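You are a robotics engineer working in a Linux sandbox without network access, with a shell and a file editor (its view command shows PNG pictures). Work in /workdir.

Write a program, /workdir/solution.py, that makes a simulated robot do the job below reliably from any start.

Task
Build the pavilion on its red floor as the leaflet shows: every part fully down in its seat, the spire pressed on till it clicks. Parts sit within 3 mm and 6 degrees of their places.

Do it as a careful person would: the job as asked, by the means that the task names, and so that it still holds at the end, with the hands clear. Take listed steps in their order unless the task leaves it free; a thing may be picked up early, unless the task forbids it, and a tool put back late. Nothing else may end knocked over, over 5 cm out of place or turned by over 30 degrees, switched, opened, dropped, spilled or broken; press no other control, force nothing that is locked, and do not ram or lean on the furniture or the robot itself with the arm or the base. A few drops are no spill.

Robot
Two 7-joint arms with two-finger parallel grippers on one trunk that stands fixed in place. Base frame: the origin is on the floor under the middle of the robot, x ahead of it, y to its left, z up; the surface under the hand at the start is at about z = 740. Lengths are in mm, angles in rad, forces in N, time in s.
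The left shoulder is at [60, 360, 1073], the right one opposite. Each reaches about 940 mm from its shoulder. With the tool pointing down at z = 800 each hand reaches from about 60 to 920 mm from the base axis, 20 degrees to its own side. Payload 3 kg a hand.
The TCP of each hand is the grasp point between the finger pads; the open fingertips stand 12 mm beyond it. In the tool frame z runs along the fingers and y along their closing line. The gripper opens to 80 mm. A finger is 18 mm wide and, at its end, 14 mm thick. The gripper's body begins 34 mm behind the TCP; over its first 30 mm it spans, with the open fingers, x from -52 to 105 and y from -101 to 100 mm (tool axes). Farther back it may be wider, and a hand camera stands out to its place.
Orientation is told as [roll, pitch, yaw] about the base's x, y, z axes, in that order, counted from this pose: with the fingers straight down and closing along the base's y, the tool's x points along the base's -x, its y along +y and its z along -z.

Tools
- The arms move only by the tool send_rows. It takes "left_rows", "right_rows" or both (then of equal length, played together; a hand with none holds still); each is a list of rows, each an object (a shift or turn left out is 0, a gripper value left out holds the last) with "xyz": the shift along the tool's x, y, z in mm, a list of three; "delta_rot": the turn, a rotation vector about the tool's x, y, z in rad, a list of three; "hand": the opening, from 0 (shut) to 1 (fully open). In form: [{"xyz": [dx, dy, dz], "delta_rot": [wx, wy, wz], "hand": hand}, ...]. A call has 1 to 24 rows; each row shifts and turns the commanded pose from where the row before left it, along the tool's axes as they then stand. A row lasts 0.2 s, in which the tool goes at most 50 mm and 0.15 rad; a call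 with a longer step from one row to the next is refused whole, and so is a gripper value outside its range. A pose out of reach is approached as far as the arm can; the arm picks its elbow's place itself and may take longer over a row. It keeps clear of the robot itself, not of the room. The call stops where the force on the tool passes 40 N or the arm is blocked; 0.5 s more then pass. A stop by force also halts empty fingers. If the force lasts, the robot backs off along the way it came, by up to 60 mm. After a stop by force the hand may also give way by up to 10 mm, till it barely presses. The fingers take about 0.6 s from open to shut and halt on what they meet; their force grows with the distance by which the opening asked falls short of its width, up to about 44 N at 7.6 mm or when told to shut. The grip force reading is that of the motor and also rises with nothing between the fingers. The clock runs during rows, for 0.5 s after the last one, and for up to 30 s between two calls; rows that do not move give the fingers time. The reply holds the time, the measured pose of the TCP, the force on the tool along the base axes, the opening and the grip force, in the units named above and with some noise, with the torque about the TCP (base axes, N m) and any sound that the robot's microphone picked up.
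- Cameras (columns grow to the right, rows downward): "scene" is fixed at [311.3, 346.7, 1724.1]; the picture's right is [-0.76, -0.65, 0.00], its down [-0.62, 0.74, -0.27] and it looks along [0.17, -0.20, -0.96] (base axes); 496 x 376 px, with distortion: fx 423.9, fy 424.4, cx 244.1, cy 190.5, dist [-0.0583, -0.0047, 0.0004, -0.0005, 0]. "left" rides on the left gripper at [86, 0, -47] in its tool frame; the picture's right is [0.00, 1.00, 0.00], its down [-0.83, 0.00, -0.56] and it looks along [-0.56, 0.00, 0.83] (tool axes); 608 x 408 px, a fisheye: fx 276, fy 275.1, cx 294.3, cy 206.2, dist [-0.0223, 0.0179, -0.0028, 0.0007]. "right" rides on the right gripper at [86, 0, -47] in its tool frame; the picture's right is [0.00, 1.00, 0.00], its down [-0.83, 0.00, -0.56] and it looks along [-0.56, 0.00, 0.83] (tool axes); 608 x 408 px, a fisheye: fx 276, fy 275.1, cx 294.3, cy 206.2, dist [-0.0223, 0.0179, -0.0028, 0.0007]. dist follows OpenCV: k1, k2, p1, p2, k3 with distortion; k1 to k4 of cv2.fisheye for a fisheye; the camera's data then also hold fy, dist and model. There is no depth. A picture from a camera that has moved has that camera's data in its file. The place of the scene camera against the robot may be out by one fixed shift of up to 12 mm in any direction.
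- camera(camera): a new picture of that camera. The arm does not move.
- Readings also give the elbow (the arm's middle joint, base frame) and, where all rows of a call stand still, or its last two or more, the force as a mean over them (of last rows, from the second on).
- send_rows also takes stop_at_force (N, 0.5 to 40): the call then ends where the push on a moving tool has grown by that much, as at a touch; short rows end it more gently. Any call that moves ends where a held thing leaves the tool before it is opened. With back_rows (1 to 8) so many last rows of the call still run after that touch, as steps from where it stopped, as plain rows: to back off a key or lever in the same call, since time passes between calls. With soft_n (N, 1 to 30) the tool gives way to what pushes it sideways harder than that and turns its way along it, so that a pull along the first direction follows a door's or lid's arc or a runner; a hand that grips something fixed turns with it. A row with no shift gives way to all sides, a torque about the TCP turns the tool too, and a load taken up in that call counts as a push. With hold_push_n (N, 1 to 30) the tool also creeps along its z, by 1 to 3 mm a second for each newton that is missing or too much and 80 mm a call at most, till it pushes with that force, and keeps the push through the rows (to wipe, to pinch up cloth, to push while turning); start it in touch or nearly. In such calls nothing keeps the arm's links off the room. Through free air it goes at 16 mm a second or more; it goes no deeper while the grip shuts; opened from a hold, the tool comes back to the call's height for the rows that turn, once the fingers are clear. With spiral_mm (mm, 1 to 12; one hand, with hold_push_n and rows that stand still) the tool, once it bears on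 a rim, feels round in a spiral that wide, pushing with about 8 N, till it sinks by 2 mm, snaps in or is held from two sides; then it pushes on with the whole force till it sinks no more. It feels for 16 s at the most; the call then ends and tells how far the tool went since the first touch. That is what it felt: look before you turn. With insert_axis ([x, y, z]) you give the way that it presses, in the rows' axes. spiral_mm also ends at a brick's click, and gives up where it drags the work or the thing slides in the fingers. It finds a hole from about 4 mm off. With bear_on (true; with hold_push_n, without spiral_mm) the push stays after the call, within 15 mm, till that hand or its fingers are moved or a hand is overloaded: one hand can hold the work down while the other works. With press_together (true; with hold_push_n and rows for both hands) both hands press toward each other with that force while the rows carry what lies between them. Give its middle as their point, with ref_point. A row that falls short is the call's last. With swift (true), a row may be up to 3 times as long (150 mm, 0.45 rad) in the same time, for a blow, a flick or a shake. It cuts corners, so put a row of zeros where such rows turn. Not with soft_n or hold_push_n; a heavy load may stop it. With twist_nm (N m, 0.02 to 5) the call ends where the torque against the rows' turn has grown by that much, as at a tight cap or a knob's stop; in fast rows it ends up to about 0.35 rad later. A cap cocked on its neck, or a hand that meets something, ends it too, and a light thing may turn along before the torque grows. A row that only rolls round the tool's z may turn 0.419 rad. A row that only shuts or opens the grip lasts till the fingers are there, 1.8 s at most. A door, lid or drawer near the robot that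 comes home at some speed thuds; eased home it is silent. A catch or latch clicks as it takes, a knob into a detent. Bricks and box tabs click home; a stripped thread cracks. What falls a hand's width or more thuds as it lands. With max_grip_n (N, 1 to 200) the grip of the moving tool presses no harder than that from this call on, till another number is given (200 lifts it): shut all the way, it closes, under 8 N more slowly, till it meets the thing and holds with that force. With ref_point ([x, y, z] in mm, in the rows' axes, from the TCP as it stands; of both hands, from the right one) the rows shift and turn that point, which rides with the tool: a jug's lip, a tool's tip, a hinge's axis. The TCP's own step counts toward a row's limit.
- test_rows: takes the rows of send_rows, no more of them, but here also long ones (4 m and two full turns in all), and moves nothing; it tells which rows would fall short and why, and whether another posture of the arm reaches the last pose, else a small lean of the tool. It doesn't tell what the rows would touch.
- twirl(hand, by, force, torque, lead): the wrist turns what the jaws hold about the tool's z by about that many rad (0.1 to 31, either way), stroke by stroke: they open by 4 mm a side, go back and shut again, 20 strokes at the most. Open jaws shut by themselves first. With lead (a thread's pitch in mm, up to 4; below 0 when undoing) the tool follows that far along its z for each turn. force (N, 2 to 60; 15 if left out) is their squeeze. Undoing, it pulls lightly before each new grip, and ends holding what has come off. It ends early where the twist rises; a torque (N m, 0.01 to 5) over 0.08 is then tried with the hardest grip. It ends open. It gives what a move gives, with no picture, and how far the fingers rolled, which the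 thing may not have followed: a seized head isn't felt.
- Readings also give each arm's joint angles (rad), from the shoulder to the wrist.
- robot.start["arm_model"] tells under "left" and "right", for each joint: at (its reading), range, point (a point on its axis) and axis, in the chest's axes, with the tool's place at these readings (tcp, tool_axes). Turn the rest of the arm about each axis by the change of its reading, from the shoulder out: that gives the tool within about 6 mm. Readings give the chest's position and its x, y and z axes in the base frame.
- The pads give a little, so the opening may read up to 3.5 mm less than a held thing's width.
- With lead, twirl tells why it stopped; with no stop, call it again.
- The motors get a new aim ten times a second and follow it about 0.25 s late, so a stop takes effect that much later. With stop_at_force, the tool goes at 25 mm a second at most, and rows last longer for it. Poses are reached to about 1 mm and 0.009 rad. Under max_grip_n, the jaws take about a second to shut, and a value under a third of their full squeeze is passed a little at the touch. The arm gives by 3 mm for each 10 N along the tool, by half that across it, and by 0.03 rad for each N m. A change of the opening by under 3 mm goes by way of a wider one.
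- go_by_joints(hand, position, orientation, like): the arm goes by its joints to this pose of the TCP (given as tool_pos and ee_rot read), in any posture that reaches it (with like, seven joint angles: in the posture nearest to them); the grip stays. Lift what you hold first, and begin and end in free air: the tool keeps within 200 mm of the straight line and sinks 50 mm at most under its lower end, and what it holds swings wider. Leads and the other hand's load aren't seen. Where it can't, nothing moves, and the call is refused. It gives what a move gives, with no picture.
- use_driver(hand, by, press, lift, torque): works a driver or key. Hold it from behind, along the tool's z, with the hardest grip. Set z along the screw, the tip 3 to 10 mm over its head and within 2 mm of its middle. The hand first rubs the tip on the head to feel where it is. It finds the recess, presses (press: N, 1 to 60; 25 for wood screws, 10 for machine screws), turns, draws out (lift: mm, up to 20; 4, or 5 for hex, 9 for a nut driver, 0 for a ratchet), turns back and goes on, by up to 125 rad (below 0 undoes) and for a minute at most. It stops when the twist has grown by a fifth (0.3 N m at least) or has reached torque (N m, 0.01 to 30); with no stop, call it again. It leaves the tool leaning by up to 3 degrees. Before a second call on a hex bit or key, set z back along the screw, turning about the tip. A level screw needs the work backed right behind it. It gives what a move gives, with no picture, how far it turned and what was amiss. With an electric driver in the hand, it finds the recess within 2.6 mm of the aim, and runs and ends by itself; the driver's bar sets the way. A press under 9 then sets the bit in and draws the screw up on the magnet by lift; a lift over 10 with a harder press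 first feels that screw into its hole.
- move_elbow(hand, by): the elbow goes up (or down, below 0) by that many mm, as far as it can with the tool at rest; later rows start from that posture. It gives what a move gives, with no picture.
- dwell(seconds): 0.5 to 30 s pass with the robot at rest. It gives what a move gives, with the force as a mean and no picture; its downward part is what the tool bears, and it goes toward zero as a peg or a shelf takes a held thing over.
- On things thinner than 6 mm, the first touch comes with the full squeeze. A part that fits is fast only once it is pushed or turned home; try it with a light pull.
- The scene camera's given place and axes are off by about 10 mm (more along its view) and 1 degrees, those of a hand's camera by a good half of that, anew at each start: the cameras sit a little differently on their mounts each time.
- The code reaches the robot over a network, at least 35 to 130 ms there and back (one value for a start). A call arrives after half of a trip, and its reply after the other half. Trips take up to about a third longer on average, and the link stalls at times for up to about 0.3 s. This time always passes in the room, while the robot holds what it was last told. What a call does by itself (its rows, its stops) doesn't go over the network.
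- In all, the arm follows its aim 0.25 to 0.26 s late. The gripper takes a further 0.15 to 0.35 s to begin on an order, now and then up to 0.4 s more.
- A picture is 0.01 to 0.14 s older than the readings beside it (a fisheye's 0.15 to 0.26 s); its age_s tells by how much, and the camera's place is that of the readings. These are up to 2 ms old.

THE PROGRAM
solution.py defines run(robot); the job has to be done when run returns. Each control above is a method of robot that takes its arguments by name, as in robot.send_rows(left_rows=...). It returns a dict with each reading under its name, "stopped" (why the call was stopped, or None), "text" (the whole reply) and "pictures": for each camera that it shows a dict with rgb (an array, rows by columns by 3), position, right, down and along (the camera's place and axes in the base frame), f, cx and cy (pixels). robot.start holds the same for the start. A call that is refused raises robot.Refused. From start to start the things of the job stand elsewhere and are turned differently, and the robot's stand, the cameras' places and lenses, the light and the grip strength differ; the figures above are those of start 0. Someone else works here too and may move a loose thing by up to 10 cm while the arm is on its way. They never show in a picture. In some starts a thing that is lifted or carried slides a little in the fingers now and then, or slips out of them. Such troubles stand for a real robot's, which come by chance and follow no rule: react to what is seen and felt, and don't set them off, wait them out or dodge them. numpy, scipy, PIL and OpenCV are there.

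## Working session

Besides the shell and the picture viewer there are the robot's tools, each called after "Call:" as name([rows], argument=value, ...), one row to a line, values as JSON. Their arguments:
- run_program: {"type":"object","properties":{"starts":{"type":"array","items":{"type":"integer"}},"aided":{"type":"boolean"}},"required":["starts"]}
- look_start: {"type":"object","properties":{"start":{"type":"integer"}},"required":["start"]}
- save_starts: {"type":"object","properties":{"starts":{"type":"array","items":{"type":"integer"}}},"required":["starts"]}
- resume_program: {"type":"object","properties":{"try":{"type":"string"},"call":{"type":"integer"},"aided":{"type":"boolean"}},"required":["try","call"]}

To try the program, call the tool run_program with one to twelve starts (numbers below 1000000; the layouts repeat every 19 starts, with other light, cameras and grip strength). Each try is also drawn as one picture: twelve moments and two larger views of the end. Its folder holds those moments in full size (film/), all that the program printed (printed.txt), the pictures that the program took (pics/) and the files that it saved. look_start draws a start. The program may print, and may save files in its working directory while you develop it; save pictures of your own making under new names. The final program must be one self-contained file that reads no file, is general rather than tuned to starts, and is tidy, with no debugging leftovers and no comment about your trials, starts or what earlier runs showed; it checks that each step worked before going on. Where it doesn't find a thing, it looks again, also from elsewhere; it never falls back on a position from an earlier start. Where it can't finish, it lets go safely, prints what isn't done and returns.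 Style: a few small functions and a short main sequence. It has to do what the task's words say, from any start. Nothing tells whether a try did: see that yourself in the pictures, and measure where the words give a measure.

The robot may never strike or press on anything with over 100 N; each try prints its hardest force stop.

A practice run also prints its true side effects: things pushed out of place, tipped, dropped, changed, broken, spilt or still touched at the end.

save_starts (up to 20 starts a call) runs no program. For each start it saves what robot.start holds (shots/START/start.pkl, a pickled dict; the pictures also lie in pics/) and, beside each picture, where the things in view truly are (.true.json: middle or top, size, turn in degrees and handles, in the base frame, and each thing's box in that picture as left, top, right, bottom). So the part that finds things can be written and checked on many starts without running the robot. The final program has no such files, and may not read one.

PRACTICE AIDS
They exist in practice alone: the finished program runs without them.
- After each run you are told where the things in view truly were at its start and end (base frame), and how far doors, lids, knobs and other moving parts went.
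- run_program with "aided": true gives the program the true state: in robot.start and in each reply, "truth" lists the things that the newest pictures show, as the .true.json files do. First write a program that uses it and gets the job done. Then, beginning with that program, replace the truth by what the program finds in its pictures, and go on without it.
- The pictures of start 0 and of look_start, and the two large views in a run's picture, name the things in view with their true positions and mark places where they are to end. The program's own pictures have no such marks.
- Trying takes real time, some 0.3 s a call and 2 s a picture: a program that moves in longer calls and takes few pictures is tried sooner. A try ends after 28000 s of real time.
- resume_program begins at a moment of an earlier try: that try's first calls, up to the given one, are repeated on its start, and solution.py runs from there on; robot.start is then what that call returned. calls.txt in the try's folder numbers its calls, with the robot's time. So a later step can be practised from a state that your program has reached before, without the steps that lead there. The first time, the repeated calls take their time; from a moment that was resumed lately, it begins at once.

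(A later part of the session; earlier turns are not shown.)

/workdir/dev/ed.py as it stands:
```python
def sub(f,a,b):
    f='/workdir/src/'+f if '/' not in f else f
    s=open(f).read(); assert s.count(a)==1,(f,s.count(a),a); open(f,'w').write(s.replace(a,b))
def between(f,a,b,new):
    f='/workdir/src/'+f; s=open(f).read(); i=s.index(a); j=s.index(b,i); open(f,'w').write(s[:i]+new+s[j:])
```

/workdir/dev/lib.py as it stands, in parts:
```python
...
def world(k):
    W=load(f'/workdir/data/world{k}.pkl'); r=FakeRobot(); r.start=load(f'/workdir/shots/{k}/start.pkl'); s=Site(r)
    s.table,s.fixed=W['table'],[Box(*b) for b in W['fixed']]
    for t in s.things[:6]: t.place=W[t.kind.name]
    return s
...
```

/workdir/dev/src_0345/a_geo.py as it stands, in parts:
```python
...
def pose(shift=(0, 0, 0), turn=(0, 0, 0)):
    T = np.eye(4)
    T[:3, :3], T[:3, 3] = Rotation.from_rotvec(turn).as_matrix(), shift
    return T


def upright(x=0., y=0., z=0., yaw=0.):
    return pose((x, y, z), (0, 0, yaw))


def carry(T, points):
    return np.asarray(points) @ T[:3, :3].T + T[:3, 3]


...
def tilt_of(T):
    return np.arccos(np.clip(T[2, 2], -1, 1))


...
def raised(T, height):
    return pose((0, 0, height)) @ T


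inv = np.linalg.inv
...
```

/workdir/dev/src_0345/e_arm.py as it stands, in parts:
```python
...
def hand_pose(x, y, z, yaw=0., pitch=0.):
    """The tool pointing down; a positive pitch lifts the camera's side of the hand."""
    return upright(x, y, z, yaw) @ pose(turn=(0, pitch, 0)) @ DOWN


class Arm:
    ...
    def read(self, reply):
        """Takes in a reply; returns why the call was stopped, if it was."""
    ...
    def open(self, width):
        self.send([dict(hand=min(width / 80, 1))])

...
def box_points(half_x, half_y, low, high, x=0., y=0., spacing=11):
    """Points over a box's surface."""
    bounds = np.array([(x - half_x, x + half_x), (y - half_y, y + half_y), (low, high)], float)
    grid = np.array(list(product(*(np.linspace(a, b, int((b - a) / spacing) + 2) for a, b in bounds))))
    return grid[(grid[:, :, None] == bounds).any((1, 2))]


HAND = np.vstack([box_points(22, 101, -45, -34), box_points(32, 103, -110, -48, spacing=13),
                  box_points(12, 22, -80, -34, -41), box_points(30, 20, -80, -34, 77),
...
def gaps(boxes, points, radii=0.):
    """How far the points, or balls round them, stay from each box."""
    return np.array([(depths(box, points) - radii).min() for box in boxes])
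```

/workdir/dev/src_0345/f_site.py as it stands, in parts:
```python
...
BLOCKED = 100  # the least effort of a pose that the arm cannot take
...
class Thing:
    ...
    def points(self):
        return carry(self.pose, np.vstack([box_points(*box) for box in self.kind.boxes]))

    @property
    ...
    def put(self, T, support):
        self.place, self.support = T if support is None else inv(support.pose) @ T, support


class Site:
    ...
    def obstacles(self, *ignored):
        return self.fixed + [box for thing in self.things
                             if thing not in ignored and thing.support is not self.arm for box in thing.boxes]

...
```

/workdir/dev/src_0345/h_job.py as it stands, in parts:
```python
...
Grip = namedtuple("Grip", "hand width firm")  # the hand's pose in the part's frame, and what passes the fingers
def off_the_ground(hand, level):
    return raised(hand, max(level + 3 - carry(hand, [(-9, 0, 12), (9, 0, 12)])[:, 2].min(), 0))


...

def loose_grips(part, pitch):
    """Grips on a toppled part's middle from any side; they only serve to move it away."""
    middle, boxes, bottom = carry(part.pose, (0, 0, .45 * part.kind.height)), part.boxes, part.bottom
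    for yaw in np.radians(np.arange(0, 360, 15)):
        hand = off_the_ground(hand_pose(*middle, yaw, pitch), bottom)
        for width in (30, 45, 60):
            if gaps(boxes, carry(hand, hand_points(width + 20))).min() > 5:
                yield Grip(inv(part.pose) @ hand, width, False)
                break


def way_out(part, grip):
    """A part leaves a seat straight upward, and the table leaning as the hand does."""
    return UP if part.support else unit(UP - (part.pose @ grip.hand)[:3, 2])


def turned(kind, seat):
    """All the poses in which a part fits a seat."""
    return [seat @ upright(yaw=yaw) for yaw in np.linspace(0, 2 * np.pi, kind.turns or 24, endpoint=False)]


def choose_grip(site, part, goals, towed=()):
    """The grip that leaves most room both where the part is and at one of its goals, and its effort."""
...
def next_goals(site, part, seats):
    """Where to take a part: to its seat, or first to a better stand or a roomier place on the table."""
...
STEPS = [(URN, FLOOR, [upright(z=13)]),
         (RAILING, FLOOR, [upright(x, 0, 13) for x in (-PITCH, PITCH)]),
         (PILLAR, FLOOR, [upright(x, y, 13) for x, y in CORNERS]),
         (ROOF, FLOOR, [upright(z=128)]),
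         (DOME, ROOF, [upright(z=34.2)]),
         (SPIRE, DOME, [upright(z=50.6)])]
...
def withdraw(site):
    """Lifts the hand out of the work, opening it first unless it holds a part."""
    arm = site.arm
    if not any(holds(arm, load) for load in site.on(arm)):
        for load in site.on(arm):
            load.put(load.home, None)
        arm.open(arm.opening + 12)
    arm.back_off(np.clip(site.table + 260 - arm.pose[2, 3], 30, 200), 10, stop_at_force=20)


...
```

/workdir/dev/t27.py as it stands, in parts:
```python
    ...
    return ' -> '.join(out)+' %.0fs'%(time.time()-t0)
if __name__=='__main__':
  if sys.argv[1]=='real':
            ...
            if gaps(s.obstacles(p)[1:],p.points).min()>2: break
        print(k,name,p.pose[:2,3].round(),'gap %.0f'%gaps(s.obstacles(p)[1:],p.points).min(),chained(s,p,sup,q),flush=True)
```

View /workdir/runs/030_start84/film.png

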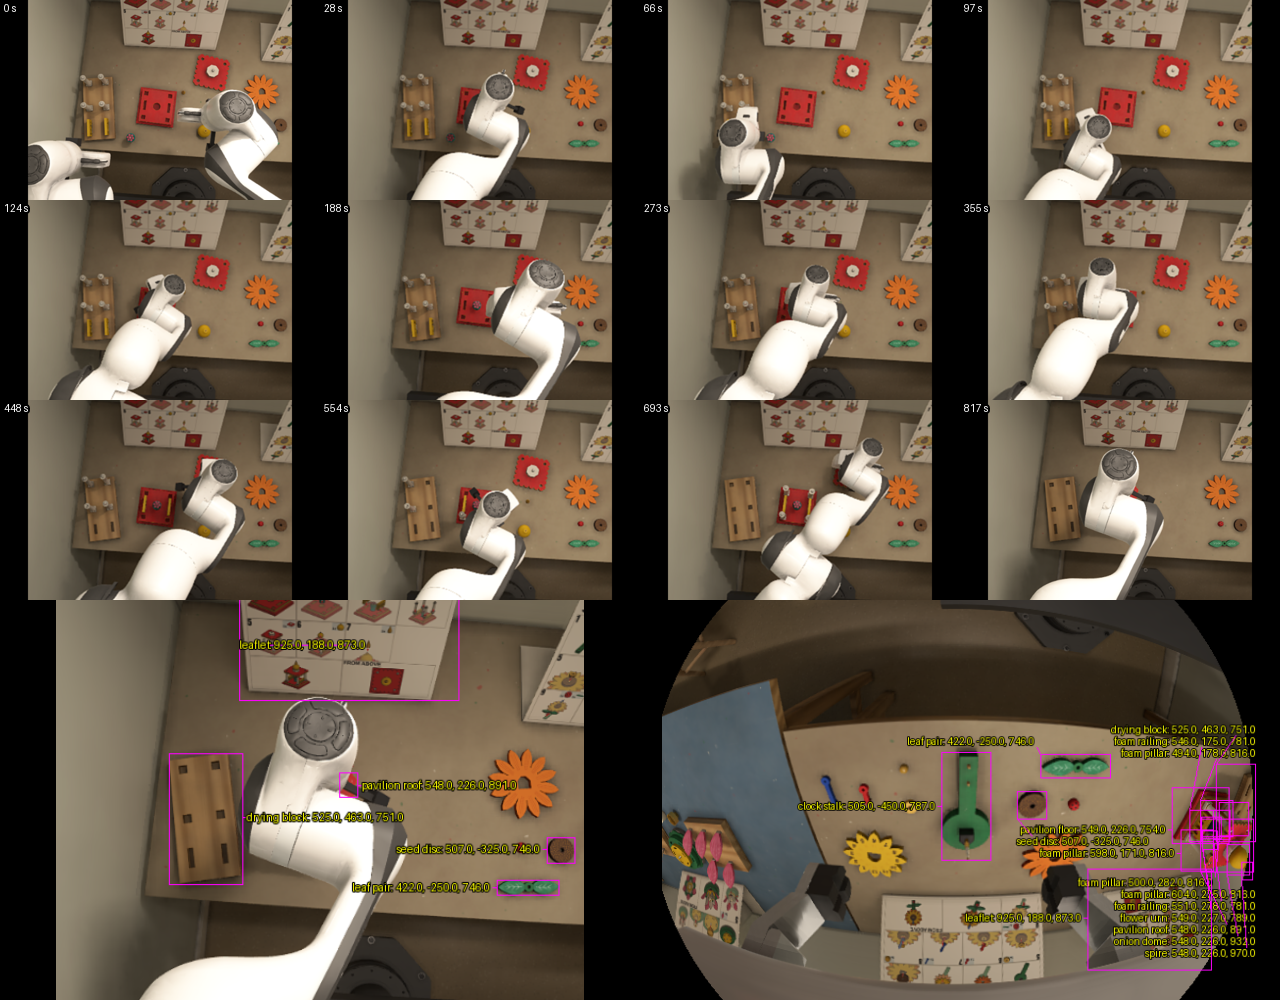

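```bash
cd /workdir && cat > dev/t29.py <<'E'
exec(open('/workdir/dev/t27.py').read().split("if __name__")[0])
TILT=dict(urn=87,railing=90,pillar=90,dome=122,spire=108)
def case(name,n):
    rng=np.random.default_rng(n); k=int(rng.integers(19)); s=world(k)
    for t in s.things: t.first=t.pose
    for kind,sk,seats in STEPS:
        sup=next(t for t in s.things if t.kind is sk); parts=sorted((t for t in s.things if t.kind is kind),key=lambda t:t.pose[1,3])
        if kind.name==name:
            j=rng.integers(len(parts))
            for p,q in list(zip(parts,seats))[:j]: p.place,p.support=q,sup
            p,q=parts[j],seats[j]; break
        for p,q in zip(parts,seats): p.place,p.support=q,sup
    a,b=p.pose[:2,3],(sup.pose@q)[:2,3]
    for _ in range(500):
        xy=a+(b-a)*rng.random()+rng.normal(0,45,2); L=upright(*xy,0,rng.uniform(0,6.28))@pose(turn=(0,np.radians(TILT[name]),0))
        p.put(L,None); p.put(raised(L,s.table-p.bottom),None)
        if gaps(s.obstacles(p)[1:],p.points).min()>2: break
    return k,s,p,sup,q
def brief(s,p,sup,q):
    t0=time.time(); seats=turned(p.kind,sup.pose@q); goals=next_goals(s,p,seats); g,e=choose_grip(s,p,goals)
    if e<BLOCKED: return '%s t%.0f e%.1f %s %.0fs'%('SEAT' if goals is seats else 'table',np.degrees(tilt_of(goals[0])),e,'' if g.firm else 'LOOSE',time.time()-t0)
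    g,e=choose_grip(s,p,[p.pose]); return 'BLOCKED here %.0f %.0fs'%(e,time.time()-t0)
if __name__=='__main__':
    for n in map(int,sys.argv[2:]):
        k,s,p,sup,q=case(sys.argv[1],n)
        print(n,'L%d'%k,p.kind.name,p.pose[:2,3].round(),'gap %.0f'%gaps(s.obstacles(p)[1:],p.points).min(),brief(s,p,sup,q),flush=True)
E
pkill -f t27.py; (timeout 550 python3 dev/t29.py dome $(seq 0 11) > /tmp/a.txt 2>&1 & timeout 550 python3 dev/t29.py spire $(seq 0 11) > /tmp/b.txt 2>&1; wait); cat /tmp/a.txt /tmp/b.txt; grep -h "SEEK" runs/02[4-9]*/log.txt | awk '{print $3,$4,$5,$6,$7,$8,$9}' | uniq | head -50
```

```text
0 L16 dome [468. 205.] gap 108 table t34 e3.9  26s
1 L8 dome [462.  48.] gap 58 BLOCKED here 127 27s
2 L15 dome [579.  63.] gap 124 table t122 e3.8  94s
3 L15 dome [606. 141.] gap 19 BLOCKED here 347 36s
4 L13 dome [425. 196.] gap 21 BLOCKED here 350 29s
5 L12 dome [452.  88.] gap 11 table t122 e11.7  92s
6 L8 dome [374.  83.] gap 92 table t122 e11.4  81s
7 L17 dome [550. 185.] gap 18 BLOCKED here 409 29s
8 L13 dome [413. 231.] gap 8 BLOCKED here 352 32s
9 L8 dome [409. 107.] gap 47 table t122 e11.4  72s
0 L16 spire [594.  -0.] gap 109 table t108 e9.2  58s
1 L8 spire [660. 191.] gap 29 SEAT t0 e7.8  30s
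2 L15 spire [524. 137.] gap 111 SEAT t0 e6.4  28s
3 L15 spire [546. 221.] gap 36 table t108 e16.2 LOOSE 53s
4 L13 spire [661. 133.] gap 39 table t108 e16.5 LOOSE 51s
5 L12 spire [468. 143.] gap 15 BLOCKED here 214 28s
6 L8 spire [536.  74.] gap 36 table t108 e17.3 LOOSE 59s
7 L17 spire [694. 118.] gap 11 BLOCKED here 217 39s
8 L13 spire [550. 111.] gap 14 BLOCKED here 153 39s
9 L8 spire [640.  77.] gap 53 table t108 e15.7 LOOSE 53s
10 L14 spire [610. -74.] gap 177 SEAT t0 e6.4  25s
11 L2 spire [567. 138.] gap 11 table t108 e18.4 LOOSE 47s
roof [746.9 -25.6 738.6] tilt 0 
spire [599.5 6.7 749.6] tilt 108 
spire [599.4 6.9 749.8] tilt 108 
spire [599.4 6.9 749.9] tilt 108 
spire [599.4 6.8 749.6] tilt 108 
spire [599.5 6.8 749.5] tilt 108 
urn [563. 296.7 754.4] tilt 85 
urn [472.2 228.1 754.3] tilt 86 
urn [471.9 227.7 754.2] tilt 86 
urn [472.1 228.2 754.3] tilt 85 
urn [471.4 228.3 754.8] tilt 85 
urn [471.8 227.9 754.6] tilt 86 
urn [471.3 226.9 754. ] tilt 85
spire [632.3 -16.4 740. ] tilt 0
dome [583.5 30.6 775. ] tilt 121
dome [574.9 -48.5 775.4] tilt 121 
dome [538.7 -24.6 740. ] tilt 0
dome [340.2 112.2 740. ] tilt 0
railing [471.9 380.1 748. ] tilt 0
railing [472. 380.2 748. ] tilt 0
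railing [471.9 380.2 748. ] tilt 0
railing [471.9 380.3 748. ] tilt 0
railing [471.9 380.2 748. ] tilt 0
railing [471.8 380.2 748. ] tilt 0
railing [575.5 433.1 748. ] tilt 0
roof [747.8 -33.7 740. ] tilt 0
pillar [458.4 276. 753.1] tilt 91 
pillar [458.4 275.9 753.4] tilt 91 
pillar [458.4 275.9 753.1] tilt 91 
pillar [458.4 276. 753.4] tilt 91 
pillar [458.4 276. 753.2] tilt 91 
pillar [458.4 276. 753.4] tilt 91 
roof [694.2 -20.9 758.3] tilt 15 
dome [ 644.1 -110.4 740. ] tilt
roof [701.8 -91.6 740. ] tilt 0
railing [589.2 366.4 744.9] tilt 89 
spire [622.9 113.6 740. ] tilt 0
spire [622.8 113.6 740. ] tilt 0
spire [622.7 113.7 740. ] tilt 0
dome [ 468.3 -114.5 774.9] tilt 121
dome [585.4 -28.3 775.2] tilt 121 
dome [713.3 1.8 740. ] tilt 0
dome [714.9 5.2 740. ] tilt 0
```

```bash
cd /workdir && cat > /tmp/e.py <<'E'
exec(open('/workdir/dev/ed.py').read())
sub('h_job.py','arm.pose[2, 3], 30, 200)','arm.pose[2, 3], 60, 200)')
E
python3 /tmp/e.py; dev/build.sh; cat > /tmp/e.py <<'E'
exec(open('/workdir/dev/ed.py').read())
sub('f_site.py','''        return carry(self.pose, np.vstack([box_points(*box) for box in self.kind.boxes]))
''','''        solid = box_points if self.kind.turns else cylinder_points
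        return carry(self.pose, np.vstack([solid(*box) for box in self.kind.boxes]))
''')
sub('e_arm.py','''HAND = np.vstack(''','''def cylinder_points(radius, *sizes):
    points = box_points(radius, *sizes)
    points[:, :2] *= radius / np.linalg.norm(points[:, :2], axis=1, keepdims=True).clip(radius)
    return points


HAND = np.vstack(''')
between('h_job.py','def loose_grips','def way_out','''def loose_grips(part, pitch):
    """Grips on a toppled part's middle from any side; they only serve to move it away."""
    middle, points, bottom = carry(part.pose, part.kind.shape.edges[:, :3].mean(0)), part.points, part.bottom
    for yaw in np.radians(np.arange(0, 360, 15)):
        hand = off_the_ground(hand_pose(*middle, yaw, pitch), bottom)
        local = carry(inv(hand), points)
        width = 2 * abs(local[abs(local[:, 0]) < 16, 1]).max()
        if width < 64 and local[:, 2].min() > -32:
            yield Grip(inv(part.pose) @ hand, width, False)


''')
E
python3 /tmp/e.py; (nohup sh -c "python3 dev/t29.py dome $(seq -s ' ' 0 13); python3 dev/t29.py spire $(seq -s ' ' 0 11); python3 dev/t29.py pillar $(seq -s ' ' 0 11); python3 dev/t29.py railing $(seq -s ' ' 0 11); python3 dev/t29.py urn $(seq -s ' ' 0 11)" > /tmp/a.txt 2>&1 &)
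```

```text
1565 solution.py
```

Call:
run_program(starts=[86,87,88,89,90,91,92,93,94,95,96,97])

```text
start 86: the program ran to its end; ended at 552 s after 326 calls; force stops 0; side effects: none; picture: runs/031_start86/film.png
truly, at the start (base frame, mm): pavilion floor middle [605.0, 190.0, 754.0], turned -72.0 degrees; foam pillar middle [607.0, 454.0, 811.0], turned -80.0 degrees; foam pillar middle [619.0, 383.0, 811.0], turned -80.0 degrees; foam pillar middle [716.0, 473.0, 811.0], turned -80.0 degrees; foam pillar middle [728.0, 402.0, 811.0], turned -80.0 degrees; foam railing middle [524.0, 440.0, 776.0], turned -80.0 degrees; foam railing middle [536.0, 369.0, 776.0], turned -80.0 degrees; flower urn middle [433.0, 57.0, 776.0], turned 99.0 degrees; pavilion roof middle [576.0, -77.0, 763.0], turned -23.0 degrees; onion dome middle [432.0, 263.0, 770.0], turned -4.0 degrees; spire middle [707.0, 57.0, 758.0], turned -15.0 degrees; drying block middle [613.0, 419.0, 751.0], turned -80.0 degrees; leaf pair middle [422.0, -300.0, 746.0], turned -96.0 degrees; foam ladybird middle [507.0, -285.0, 749.0], turned -90.0 degrees
truly, at the end (base frame, mm): pavilion floor middle [606.0, 190.0, 754.0], turned -73.0 degrees; foam pillar middle [671.0, 156.0, 816.0], turned 16.0 degrees; foam pillar middle [541.0, 225.0, 816.0], turned -73.0 degrees; foam pillar middle [641.0, 255.0, 816.0], turned 106.0 degrees; foam pillar middle [572.0, 126.0, 816.0], turned -73.0 degrees; foam railing middle [591.0, 239.0, 781.0], turned -72.0 degrees; foam railing middle [621.0, 141.0, 781.0], turned 107.0 degrees; flower urn middle [607.0, 190.0, 789.0], turned 98.0 degrees; pavilion roof middle [607.0, 191.0, 891.0], turned -73.0 degrees; onion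 dome middle [607.0, 191.0, 932.0], turned -16.0 degrees; spire middle [607.0, 191.0, 970.0], turned -13.0 degrees; leaflet middle [876.0, 151.0, 873.0], turned -91.0 degrees; drying block middle [613.0, 419.0, 751.0], turned -80.0 degrees; leaf pair middle [422.0, -300.0, 746.0], turned -96.0 degrees; clock stalk middle [505.0, -500.0, 787.0], turned -90.0 degrees; seed disc middle [507.0, -375.0, 746.0], turned -90.0 degrees
The pavilion is built.
END 552.2 326

start 87: the program ran to its end; ended at 581 s after 311 calls; force stops 0; side effects: none; picture: runs/031_start87/film.png
truly, at the start (base frame, mm): pavilion floor middle [454.0, 179.0, 754.0], turned 177.0 degrees; foam pillar middle [464.0, 402.0, 811.0], turned -83.0 degrees; foam pillar middle [473.0, 330.0, 811.0], turned -83.0 degrees; foam pillar middle [574.0, 415.0, 811.0], turned -83.0 degrees; foam pillar middle [582.0, 344.0, 811.0], turned -83.0 degrees; foam railing middle [380.0, 392.0, 776.0], turned -83.0 degrees; foam railing middle [389.0, 320.0, 776.0], turned -83.0 degrees; flower urn middle [364.0, -175.0, 776.0], turned 146.0 degrees; pavilion roof middle [552.0, -43.0, 763.0], turned 28.0 degrees; onion dome middle [624.0, 142.0, 770.0], turned 96.0 degrees; spire middle [341.0, -54.0, 758.0], turned 153.0 degrees; foam ladybird middle [457.0, -285.0, 749.0], turned -90.0 degrees; drying block middle [469.0, 366.0, 751.0], turned -83.0 degrees; large petal ring middle [602.0, -290.0, 745.0], turned -82.0 degrees; leaf pair middle [372.0, -300.0, 746.0], turned -96.0 degrees; seed disc middle [457.0, -375.0, 746.0], turned -90.0 degrees
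truly, at the end (base frame, mm): pavilion floor middle [455.0, 179.0, 754.0], turned 176.0 degrees; foam pillar middle [511.0, 228.0, 816.0], turned 176.0 degrees; foam pillar middle [400.0, 131.0, 816.0], turned -94.0 degrees; foam pillar middle [407.0, 235.0, 816.0], turned -94.0 degrees; foam pillar middle [504.0, 125.0, 816.0], turned -94.0 degrees; foam railing middle [404.0, 183.0, 781.0], turned 176.0 degrees; foam railing middle [508.0, 176.0, 781.0], turned 176.0 degrees; flower urn middle [455.0, 179.0, 789.0], turned 124.0 degrees; pavilion roof middle [456.0, 180.0, 891.0], turned -3.0 degrees; onion dome middle [456.0, 179.0, 932.0], turned 122.0 degrees; spire middle [456.0, 179.0, 970.0], turned 164.0 degrees; drying block middle [469.0, 366.0, 751.0], turned -83.0 degrees; clock stalk middle [455.0, -500.0, 787.0], turned -90.0 degrees; seed disc middle [457.0, -375.0, 746.0], turned -90.0 degrees; leaf pair middle [372.0, -300.0, 746.0], turned -96.0 degrees; foam ladybird middle [457.0, -285.0, 749.0], turned -90.0 degrees
The pavilion is built.
END 580.5 311

start 88: the program ran to its end; ended at 636 s after 334 calls; force stops 0; side effects: none; picture: runs/031_start88/film.png
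truly, at the start (base frame, mm): pavilion floor middle [571.0, 147.0, 754.0], turned -99.0 degrees; foam pillar middle [505.0, 407.0, 811.0], turned -109.0 degrees; foam pillar middle [482.0, 339.0, 811.0], turned -109.0 degrees; foam pillar middle [609.0, 372.0, 811.0], turned -109.0 degrees; foam pillar middle [587.0, 304.0, 811.0], turned -109.0 degrees; foam railing middle [425.0, 434.0, 776.0], turned -109.0 degrees; foam railing middle [402.0, 366.0, 776.0], turned -109.0 degrees; flower urn middle [462.0, -30.0, 776.0], turned 120.0 degrees; pavilion roof middle [698.0, -72.0, 763.0], turned 152.0 degrees; onion dome middle [391.0, 75.0, 770.0], turned 53.0 degrees; spire middle [422.0, 182.0, 758.0], turned -43.0 degrees; drying block middle [494.0, 373.0, 751.0], turned -109.0 degrees; leaflet middle [821.0, 283.0, 873.0], turned -97.0 degrees; foam ladybird middle [457.0, -285.0, 749.0], turned -90.0 degrees; leaf pair middle [372.0, -300.0, 746.0], turned -96.0 degrees
truly, at the end (base frame, mm): pavilion floor middle [566.0, 126.0, 754.0], turned -99.0 degrees; foam pillar middle [625.0, 169.0, 816.0], turned -9.0 degrees; foam pillar middle [507.0, 83.0, 816.0], turned -99.0 degrees; foam pillar middle [609.0, 66.0, 816.0], turned -99.0 degrees; foam pillar middle [523.0, 185.0, 816.0], turned -98.0 degrees; foam railing middle [574.0, 178.0, 781.0], turned -98.0 degrees; foam railing middle [558.0, 75.0, 781.0], turned -99.0 degrees; flower urn middle [566.0, 125.0, 789.0], turned 141.0 degrees; pavilion roof middle [567.0, 126.0, 891.0], turned 171.0 degrees; onion dome middle [567.0, 126.0, 932.0], turned 89.0 degrees; spire middle [567.0, 126.0, 970.0], turned -7.0 degrees; clock stalk middle [455.0, -500.0, 787.0], turned -90.0 degrees; leaflet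 middle [821.0, 283.0, 873.0], turned -97.0 degrees; seed disc middle [457.0, -375.0, 746.0], turned -90.0 degrees; leaf pair middle [372.0, -300.0, 746.0], turned -96.0 degrees; drying block middle [494.0, 373.0, 751.0], turned -109.0 degrees
The pavilion is built.
END 636.0 334

start 89: the program ran to its end; ended at 632 s after 360 calls; force stops 0; side effects: none; picture: runs/031_start89/film.png
truly, at the start (base frame, mm): pavilion floor middle [556.0, 235.0, 754.0], turned -72.0 degrees; foam pillar middle [570.0, 464.0, 811.0], turned -91.0 degrees; foam pillar middle [568.0, 392.0, 811.0], turned -91.0 degrees; foam pillar middle [680.0, 462.0, 811.0], turned -91.0 degrees; foam pillar middle [678.0, 390.0, 811.0], turned -91.0 degrees; foam railing middle [485.0, 466.0, 776.0], turned -91.0 degrees; foam railing middle [483.0, 394.0, 776.0], turned -91.0 degrees; flower urn middle [346.0, 51.0, 776.0], turned 168.0 degrees; pavilion roof middle [483.0, -61.0, 763.0], turned -82.0 degrees; onion dome middle [391.0, 162.0, 770.0], turned -32.0 degrees; spire middle [617.0, -34.0, 758.0], turned 156.0 degrees; leaflet middle [875.0, 235.0, 873.0], turned -91.0 degrees; drying block middle [569.0, 428.0, 751.0], turned -91.0 degrees; large petal ring middle [602.0, -290.0, 745.0], turned -82.0 degrees; foam ladybird middle [457.0, -285.0, 749.0], turned -90.0 degrees
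truly, at the end (base frame, mm): pavilion floor middle [551.0, 226.0, 754.0], turned -72.0 degrees; foam pillar middle [584.0, 292.0, 816.0], turned 108.0 degrees; foam pillar middle [518.0, 160.0, 816.0], turned -72.0 degrees; foam pillar middle [617.0, 192.0, 816.0], turned 18.0 degrees; foam pillar middle [486.0, 259.0, 816.0], turned -72.0 degrees; foam railing middle [535.0, 275.0, 781.0], turned 108.0 degrees; foam railing middle [567.0, 177.0, 781.0], turned -72.0 degrees; flower urn middle [551.0, 225.0, 789.0], turned 171.0 degrees; pavilion roof middle [552.0, 226.0, 891.0], turned -72.0 degrees; onion dome middle [552.0, 226.0, 932.0], turned -59.0 degrees; spire middle [552.0, 226.0, 970.0], turned 159.0 degrees; drying block middle [575.0, 405.0, 751.0], turned -87.0 degrees; clock stalk middle [455.0, -500.0, 787.0], turned -90.0 degrees; seed disc middle [457.0, -375.0, 746.0], turned -90.0 degrees; leaf pair middle [372.0, -300.0, 746.0], turned -96.0 degrees; leaflet middle [875.0, 235.0, 873.0], turned -91.0 degrees
The pavilion is built.
END 632.2 360

start 90: the program ran to its end; ended at 593 s after 329 calls; force stops 0; side effects: none; picture: runs/031_start90/film.png
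truly, at the start (base frame, mm): pavilion floor middle [754.0, 181.0, 754.0], turned -180.0 degrees; foam pillar middle [588.0, 436.0, 811.0], turned -81.0 degrees; foam pillar middle [599.0, 365.0, 811.0], turned -81.0 degrees; foam pillar middle [697.0, 453.0, 811.0], turned -81.0 degrees; foam pillar middle [708.0, 381.0, 811.0], turned -81.0 degrees; foam railing middle [504.0, 424.0, 776.0], turned -81.0 degrees; foam railing middle [515.0, 353.0, 776.0], turned -81.0 degrees; flower urn middle [549.0, -220.0, 776.0], turned 89.0 degrees; pavilion roof middle [569.0, -14.0, 763.0], turned -28.0 degrees; onion dome middle [536.0, 248.0, 770.0], turned -17.0 degrees; spire middle [617.0, -156.0, 758.0], turned -44.0 degrees; foam ladybird middle [557.0, -285.0, 749.0], turned -90.0 degrees; large petal ring middle [702.0, -290.0, 745.0], turned -82.0 degrees; drying block middle [594.0, 401.0, 751.0], turned -81.0 degrees; leaf pair middle [472.0, -300.0, 746.0], turned -96.0 degrees; seed disc middle [557.0, -375.0, 746.0], turned -90.0 degrees
truly, at the end (base frame, mm): pavilion floor middle [745.0, 179.0, 754.0], turned -179.0 degrees; foam pillar middle [694.0, 127.0, 816.0], turned -90.0 degrees; foam pillar middle [796.0, 232.0, 816.0], turned -89.0 degrees; foam pillar middle [798.0, 128.0, 816.0], turned -90.0 degrees; foam pillar middle [692.0, 230.0, 816.0], turned -89.0 degrees; foam railing middle [797.0, 180.0, 781.0], turned 0.0 degrees; foam railing middle [692.0, 178.0, 781.0], turned -179.0 degrees; flower urn middle [744.0, 179.0, 789.0], turned 90.0 degrees; pavilion roof middle [745.0, 179.0, 891.0], turned 0.0 degrees; onion dome middle [746.0, 179.0, 932.0], turned 13.0 degrees; spire middle [746.0, 179.0, 970.0], turned -44.0 degrees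; leaflet middle [952.0, 190.0, 873.0], turned -90.0 degrees; drying block middle [594.0, 401.0, 751.0], turned -81.0 degrees; leaf pair middle [472.0, -300.0, 746.0], turned -96.0 degrees; clock stalk middle [555.0, -500.0, 787.0], turned -90.0 degrees; seed disc middle [557.0, -375.0, 746.0], turned -90.0 degrees
The pavilion is built.
END 592.8 329

start 91: the program ran to its end; ended at 624 s after 342 calls; force stops 0; side effects: none; picture: runs/031_start91/film.png
truly, at the start (base frame, mm): pavilion floor middle [718.0, 249.0, 754.0], turned -26.0 degrees; foam pillar middle [617.0, 511.0, 811.0], turned -90.0 degrees; foam pillar middle [617.0, 439.0, 811.0], turned -90.0 degrees; foam pillar middle [727.0, 512.0, 811.0], turned -90.0 degrees; foam pillar middle [727.0, 440.0, 811.0], turned -90.0 degrees; foam railing middle [532.0, 510.0, 776.0], turned -90.0 degrees; foam railing middle [532.0, 438.0, 776.0], turned -90.0 degrees; flower urn middle [540.0, 227.0, 776.0], turned 11.0 degrees; pavilion roof middle [672.0, -34.0, 763.0], turned 30.0 degrees; onion dome middle [547.0, 141.0, 770.0], turned -99.0 degrees; spire middle [469.0, 246.0, 758.0], turned -91.0 degrees; large petal ring middle [702.0, -240.0, 745.0], turned -82.0 degrees; foam ladybird middle [557.0, -235.0, 749.0], turned -90.0 degrees; drying block middle [617.0, 475.0, 751.0], turned -90.0 degrees; leaf pair middle [472.0, -250.0, 746.0], turned -96.0 degrees; leaflet middle [959.0, 203.0, 873.0], turned -94.0 degrees
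truly, at the end (base frame, mm): pavilion floor middle [720.0, 251.0, 754.0], turned -27.0 degrees; foam pillar middle [790.0, 274.0, 816.0], turned 63.0 degrees; foam pillar middle [650.0, 227.0, 816.0], turned -117.0 degrees; foam pillar middle [697.0, 320.0, 816.0], turned 60.0 degrees; foam pillar middle [743.0, 180.0, 816.0], turned -117.0 degrees; foam railing middle [674.0, 274.0, 781.0], turned 153.0 degrees; foam railing middle [767.0, 227.0, 781.0], turned -27.0 degrees; flower urn middle [720.0, 251.0, 789.0], turned 13.0 degrees; pavilion roof middle [720.0, 250.0, 891.0], turned 64.0 degrees; onion dome middle [719.0, 250.0, 932.0], turned -80.0 degrees; spire middle [719.0, 250.0, 970.0], turned -66.0 degrees; leaflet middle [959.0, 203.0, 873.0], turned -94.0 degrees; drying block middle [614.0, 453.0, 751.0], turned -85.0 degrees; clock stalk middle [555.0, -450.0, 787.0], turned -90.0 degrees
The pavilion is built.
END 624.3 342

start 92: the program ran to its end; ended at 523 s after 314 calls; force stops 0; side effects: none; picture: runs/031_start92/film.png
truly, at the start (base frame, mm): pavilion floor middle [722.0, 188.0, 754.0], turned 22.0 degrees; foam pillar middle [635.0, 450.0, 811.0], turned -83.0 degrees; foam pillar middle [644.0, 379.0, 811.0], turned -83.0 degrees; foam pillar middle [744.0, 463.0, 811.0], turned -83.0 degrees; foam pillar middle [753.0, 392.0, 811.0], turned -83.0 degrees; foam railing middle [551.0, 440.0, 776.0], turned -83.0 degrees; foam railing middle [559.0, 369.0, 776.0], turned -83.0 degrees; flower urn middle [508.0, -173.0, 776.0], turned 143.0 degrees; pavilion roof middle [675.0, -41.0, 763.0], turned 116.0 degrees; onion dome middle [517.0, 240.0, 770.0], turned 173.0 degrees; spire middle [508.0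, -77.0, 758.0], turned -51.0 degrees; foam ladybird middle [557.0, -285.0, 749.0], turned -90.0 degrees; drying block middle [639.0, 414.0, 751.0], turned -83.0 degrees; large petal ring middle [702.0, -290.0, 745.0], turned -82.0 degrees; leaf pair middle [472.0, -300.0, 746.0], turned -96.0 degrees; seed disc middle [557.0, -375.0, 746.0], turned -90.0 degrees
truly, at the end (base frame, mm): pavilion floor middle [723.0, 187.0, 754.0], turned 22.0 degrees; foam pillar middle [695.0, 120.0, 816.0], turned -69.0 degrees; foam pillar middle [753.0, 255.0, 816.0], turned -69.0 degrees; foam pillar middle [791.0, 159.0, 816.0], turned -68.0 degrees; foam pillar middle [655.0, 216.0, 816.0], turned -68.0 degrees; foam railing middle [772.0, 206.0, 781.0], turned -158.0 degrees; foam railing middle [676.0, 168.0, 781.0], turned -158.0 degrees; flower urn middle [723.0, 187.0, 789.0], turned 150.0 degrees; pavilion roof middle [723.0, 187.0, 891.0], turned 112.0 degrees; onion dome middle [723.0, 187.0, 932.0], turned 150.0 degrees; spire middle [723.0, 187.0, 970.0], turned -45.0 degrees; leaflet middle [954.0, 81.0, 873.0], turned -91.0 degrees; drying block middle [639.0, 414.0, 751.0], turned -83.0 degrees; leaf pair middle [472.0, -300.0, 746.0], turned -96.0 degrees; clock stalk middle [555.0, -500.0, 787.0], turned -90.0 degrees
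The pavilion is built.
END 522.8 314

start 93: the program ran to its end; ended at 542 s after 308 calls; force stops 0; side effects: none; picture: runs/031_start93/film.png
truly, at the start (base frame, mm): pavilion floor middle [672.0, 248.0, 754.0], turned -158.0 degrees; foam pillar middle [679.0, 487.0, 811.0], turned -82.0 degrees; foam pillar middle [690.0, 415.0, 811.0], turned -82.0 degrees; foam pillar middle [788.0, 503.0, 811.0], turned -82.0 degrees; foam pillar middle [799.0, 432.0, 811.0], turned -82.0 degrees; foam railing middle [595.0, 474.0, 776.0], turned -82.0 degrees; foam railing middle [606.0, 403.0, 776.0], turned -82.0 degrees; flower urn middle [524.0, 18.0, 776.0], turned 176.0 degrees; pavilion roof middle [798.0, -38.0, 763.0], turned -164.0 degrees; onion dome middle [501.0, 228.0, 770.0], turned -157.0 degrees; spire middle [673.0, -26.0, 758.0], turned 117.0 degrees; drying block middle [685.0, 451.0, 751.0], turned -82.0 degrees; leaf pair middle [522.0, -250.0, 746.0], turned -96.0 degrees; foam ladybird middle [607.0, -235.0, 749.0], turned -90.0 degrees; seed disc middle [607.0, -325.0, 746.0], turned -90.0 degrees; large petal ring middle [752.0, -240.0, 745.0], turned -82.0 degrees
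truly, at the end (base frame, mm): pavilion floor middle [672.0, 247.0, 754.0], turned -158.0 degrees; foam pillar middle [643.0, 179.0, 816.0], turned -68.0 degrees; foam pillar middle [700.0, 315.0, 816.0], turned -69.0 degrees; foam pillar middle [740.0, 218.0, 816.0], turned -69.0 degrees; foam pillar middle [604.0, 274.0, 816.0], turned -66.0 degrees; foam railing middle [719.0, 266.0, 781.0], turned -158.0 degrees; foam railing middle [624.0, 226.0, 781.0], turned -158.0 degrees; flower urn middle [672.0, 247.0, 789.0], turned -176.0 degrees; pavilion roof middle [672.0, 248.0, 891.0], turned -158.0 degrees; onion dome middle [673.0, 248.0, 932.0], turned 166.0 degrees; spire middle [673.0, 248.0, 970.0], turned 109.0 degrees; drying block middle [685.0, 451.0, 751.0], turned -82.0 degrees; leaflet middle [1005.0, 273.0, 873.0], turned -90.0 degrees
The pavilion is built.
END 541.9 308

start 94: the program ran to its end; ended at 679 s after 348 calls; force stops 0; side effects: none; picture: runs/031_start94/film.png
truly, at the start (base frame, mm): pavilion floor middle [513.0, 171.0, 754.0], turned 79.0 degrees; foam pillar middle [489.0, 410.0, 811.0], turned -84.0 degrees; foam pillar middle [496.0, 339.0, 811.0], turned -84.0 degrees; foam pillar middle [598.0, 422.0, 811.0], turned -84.0 degrees; foam pillar middle [605.0, 351.0, 811.0], turned -84.0 degrees; foam railing middle [404.0, 402.0, 776.0], turned -84.0 degrees; foam railing middle [412.0, 330.0, 776.0], turned -84.0 degrees; flower urn middle [356.0, -148.0, 776.0], turned 82.0 degrees; pavilion roof middle [665.0, -84.0, 763.0], turned 80.0 degrees; onion dome middle [451.0, -68.0, 770.0], turned -166.0 degrees; spire middle [421.0, 47.0, 758.0], turned 123.0 degrees; drying block middle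 [492.0, 375.0, 751.0], turned -84.0 degrees; large petal ring middle [602.0, -290.0, 745.0], turned -82.0 degrees; foam ladybird middle [457.0, -285.0, 749.0], turned -90.0 degrees; leaflet middle [836.0, 273.0, 873.0], turned -87.0 degrees; leaf pair middle [372.0, -300.0, 746.0], turned -96.0 degrees
truly, at the end (base frame, mm): pavilion floor middle [514.0, 172.0, 754.0], turned 79.0 degrees; foam pillar middle [555.0, 110.0, 816.0], turned 78.0 degrees; foam pillar middle [474.0, 233.0, 816.0], turned -102.0 degrees; foam pillar middle [575.0, 212.0, 816.0], turned -101.0 degrees; foam pillar middle [453.0, 131.0, 816.0], turned -103.0 degrees; foam railing middle [524.0, 223.0, 781.0], turned -101.0 degrees; foam railing middle [503.0, 120.0, 781.0], turned -101.0 degrees; flower urn middle [513.0, 171.0, 789.0], turned 84.0 degrees; pavilion roof middle [515.0, 171.0, 891.0], turned -11.0 degrees; onion dome middle [514.0, 171.0, 932.0], turned -128.0 degrees; spire middle [514.0, 171.0, 970.0], turned 127.0 degrees; clock stalk middle [455.0, -500.0, 787.0], turned -90.0 degrees; drying block middle [492.0, 375.0, 751.0], turned -84.0 degrees; seed disc middle [457.0, -375.0, 746.0], turned -90.0 degrees; leaf pair middle [372.0, -300.0, 746.0], turned -96.0 degrees; leaflet middle [836.0, 273.0, 873.0], turned -87.0 degrees
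Trouble: the roof is not where it was
The pavilion is built.
END 679.0 348

start 95: the program ran to its end; ended at 658 s after 339 calls; force stops 0; side effects: none; picture: runs/031_start95/film.png
truly, at the start (base frame, mm): pavilion floor middle [445.0, 219.0, 754.0], turned -13.0 degrees; foam pillar middle [557.0, 453.0, 811.0], turned -90.0 degrees; foam pillar middle [557.0, 381.0, 811.0], turned -90.0 degrees; foam pillar middle [667.0, 453.0, 811.0], turned -90.0 degrees; foam pillar middle [667.0, 381.0, 811.0], turned -90.0 degrees; foam railing middle [472.0, 452.0, 776.0], turned -90.0 degrees; foam railing middle [472.0, 380.0, 776.0], turned -90.0 degrees; flower urn middle [609.0, 89.0, 776.0], turned 125.0 degrees; pavilion roof middle [409.0, 16.0, 763.0], turned -98.0 degrees; onion dome middle [403.0, -127.0, 770.0], turned -92.0 degrees; spire middle [563.0, -61.0, 758.0], turned -49.0 degrees; drying block middle [557.0, 417.0, 751.0], turned -90.0 degrees; leaflet middle [838.0, 245.0, 873.0], turned -93.0 degrees; large petal ring middle [602.0, -290.0, 745.0], turned -82.0 degrees
truly, at the end (base frame, mm): pavilion floor middle [445.0, 220.0, 754.0], turned -13.0 degrees; foam pillar middle [506.0, 260.0, 816.0], turned 77.0 degrees; foam pillar middle [383.0, 181.0, 816.0], turned -103.0 degrees; foam pillar middle [406.0, 282.0, 816.0], turned 166.0 degrees; foam pillar middle [485.0, 159.0, 816.0], turned -102.0 degrees; foam railing middle [496.0, 209.0, 781.0], turned -13.0 degrees; flower urn middle [445.0, 221.0, 789.0], turned 128.0 degrees; pavilion roof middle [445.0, 220.0, 891.0], turned -102.0 degrees; onion dome middle [445.0, 219.0, 932.0], turned -60.0 degrees; spire middle [445.0, 219.0, 970.0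], turned -47.0 degrees; clock stalk middle [455.0, -500.0, 787.0], turned -90.0 degrees; seed disc middle [457.0, -375.0, 746.0], turned -90.0 degrees; leaf pair middle [372.0, -300.0, 746.0], turned -96.0 degrees; drying block middle [573.0, 403.0, 751.0], turned -86.0 degrees; foam ladybird middle [457.0, -285.0, 749.0], turned -90.0 degrees
The pavilion is built.
END 658.1 339

start 96: the program ran to its end; ended at 735 s after 441 calls; force stops 0; side effects: none; picture: runs/031_start96/film.png
truly, at the start (base frame, mm): pavilion floor middle [657.0, 224.0, 754.0], turned -142.0 degrees; foam pillar middle [627.0, 471.0, 811.0], turned -97.0 degrees; foam pillar middle [618.0, 400.0, 811.0], turned -97.0 degrees; foam pillar middle [736.0, 457.0, 811.0], turned -97.0 degrees; foam pillar middle [727.0, 386.0, 811.0], turned -97.0 degrees; foam railing middle [543.0, 482.0, 776.0], turned -97.0 degrees; foam railing middle [534.0, 410.0, 776.0], turned -97.0 degrees; flower urn middle [460.0, 260.0, 776.0], turned 124.0 degrees; pavilion roof middle [766.0, -31.0, 763.0], turned 86.0 degrees; onion dome middle [558.0, 55.0, 770.0], turned 79.0 degrees; spire middle [575.0, -13.0, 758.0], turned 131.0 degrees; drying block middle [623.0, 435.0, 751.0], turned -97.0 degrees; foam ladybird middle [557.0, -235.0, 749.0], turned -90.0 degrees; large petal ring middle [702.0, -240.0, 745.0], turned -82.0 degrees; leaf pair middle [472.0, -250.0, 746.0], turned -96.0 degrees
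truly, at the end (base frame, mm): pavilion floor middle [658.0, 221.0, 754.0], turned -142.0 degrees; foam pillar middle [732.0, 212.0, 816.0], turned -143.0 degrees; foam pillar middle [586.0, 231.0, 816.0], turned -53.0 degrees; foam pillar middle [649.0, 148.0, 816.0], turned 128.0 degrees; foam pillar middle [668.0, 294.0, 816.0], turned -50.0 degrees; foam railing middle [700.0, 253.0, 781.0], turned -142.0 degrees; foam railing middle [617.0, 190.0, 781.0], turned -142.0 degrees; flower urn middle [658.0, 221.0, 789.0], turned 118.0 degrees; pavilion roof middle [658.0, 221.0, 891.0], turned 38.0 degrees; onion dome middle [658.0, 222.0, 932.0], turned 116.0 degrees; spire middle [658.0, 222.0, 970.0], turned 123.0 degrees; leaflet middle [936.0, 314.0, 873.0], turned -103.0 degrees; drying block middle [623.0, 435.0, 751.0], turned -97.0 degrees; clock stalk middle [555.0, -450.0, 787.0], turned -90.0 degrees
Trouble: the pillar does not go into its seat
Trouble: the pillar does not go into its seat
The pavilion is built.
END 735.4 441

start 97: the program ran to its end; ended at 562 s after 315 calls; force stops 0; side effects: none; picture: runs/031_start97/film.png
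truly, at the start (base frame, mm): pavilion floor middle [650.0, 233.0, 754.0], turned -174.0 degrees; foam pillar middle [633.0, 502.0, 811.0], turned -123.0 degrees; foam pillar middle [594.0, 441.0, 811.0], turned -123.0 degrees; foam pillar middle [726.0, 442.0, 811.0], turned -123.0 degrees; foam pillar middle [686.0, 381.0, 811.0], turned -123.0 degrees; foam railing middle [562.0, 548.0, 776.0], turned -123.0 degrees; foam railing middle [523.0, 488.0, 776.0], turned -123.0 degrees; flower urn middle [461.0, 137.0, 776.0], turned 94.0 degrees; pavilion roof middle [721.0, 18.0, 763.0], turned -111.0 degrees; onion dome middle [501.0, 6.0, 770.0], turned -140.0 degrees; spire middle [560.0, 72.0, 758.0], turned 116.0 degrees; foam ladybird middle [557.0, -185.0, 749.0], turned -90.0 degrees; leaf pair middle [472.0, -200.0, 746.0], turned -96.0 degrees; drying block middle [614.0, 472.0, 751.0], turned -123.0 degrees; large petal ring middle [702.0, -190.0, 745.0], turned -82.0 degrees; seed disc middle [557.0, -275.0, 746.0], turned -90.0 degrees
truly, at the end (base frame, mm): pavilion floor middle [650.0, 233.0, 754.0], turned -174.0 degrees; foam pillar middle [708.0, 187.0, 816.0], turned -84.0 degrees; foam pillar middle [593.0, 280.0, 816.0], turned -85.0 degrees; foam pillar middle [604.0, 176.0, 816.0], turned -174.0 degrees; foam pillar middle [697.0, 290.0, 816.0], turned -174.0 degrees; foam railing middle [702.0, 238.0, 781.0], turned -174.0 degrees; foam railing middle [599.0, 228.0, 781.0], turned 6.0 degrees; flower urn middle [651.0, 233.0, 789.0], turned 69.0 degrees; pavilion roof middle [651.0, 234.0, 891.0], turned -85.0 degrees; onion dome middle [651.0, 233.0, 932.0], turned -90.0 degrees; spire middle [651.0, 233.0, 970.0], turned 100.0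 degrees; leaflet middle [909.0, 356.0, 873.0], turned -96.0 degrees; drying block middle [614.0, 472.0, 751.0], turned -123.0 degrees
The pavilion is built.
END 562.4 315
```

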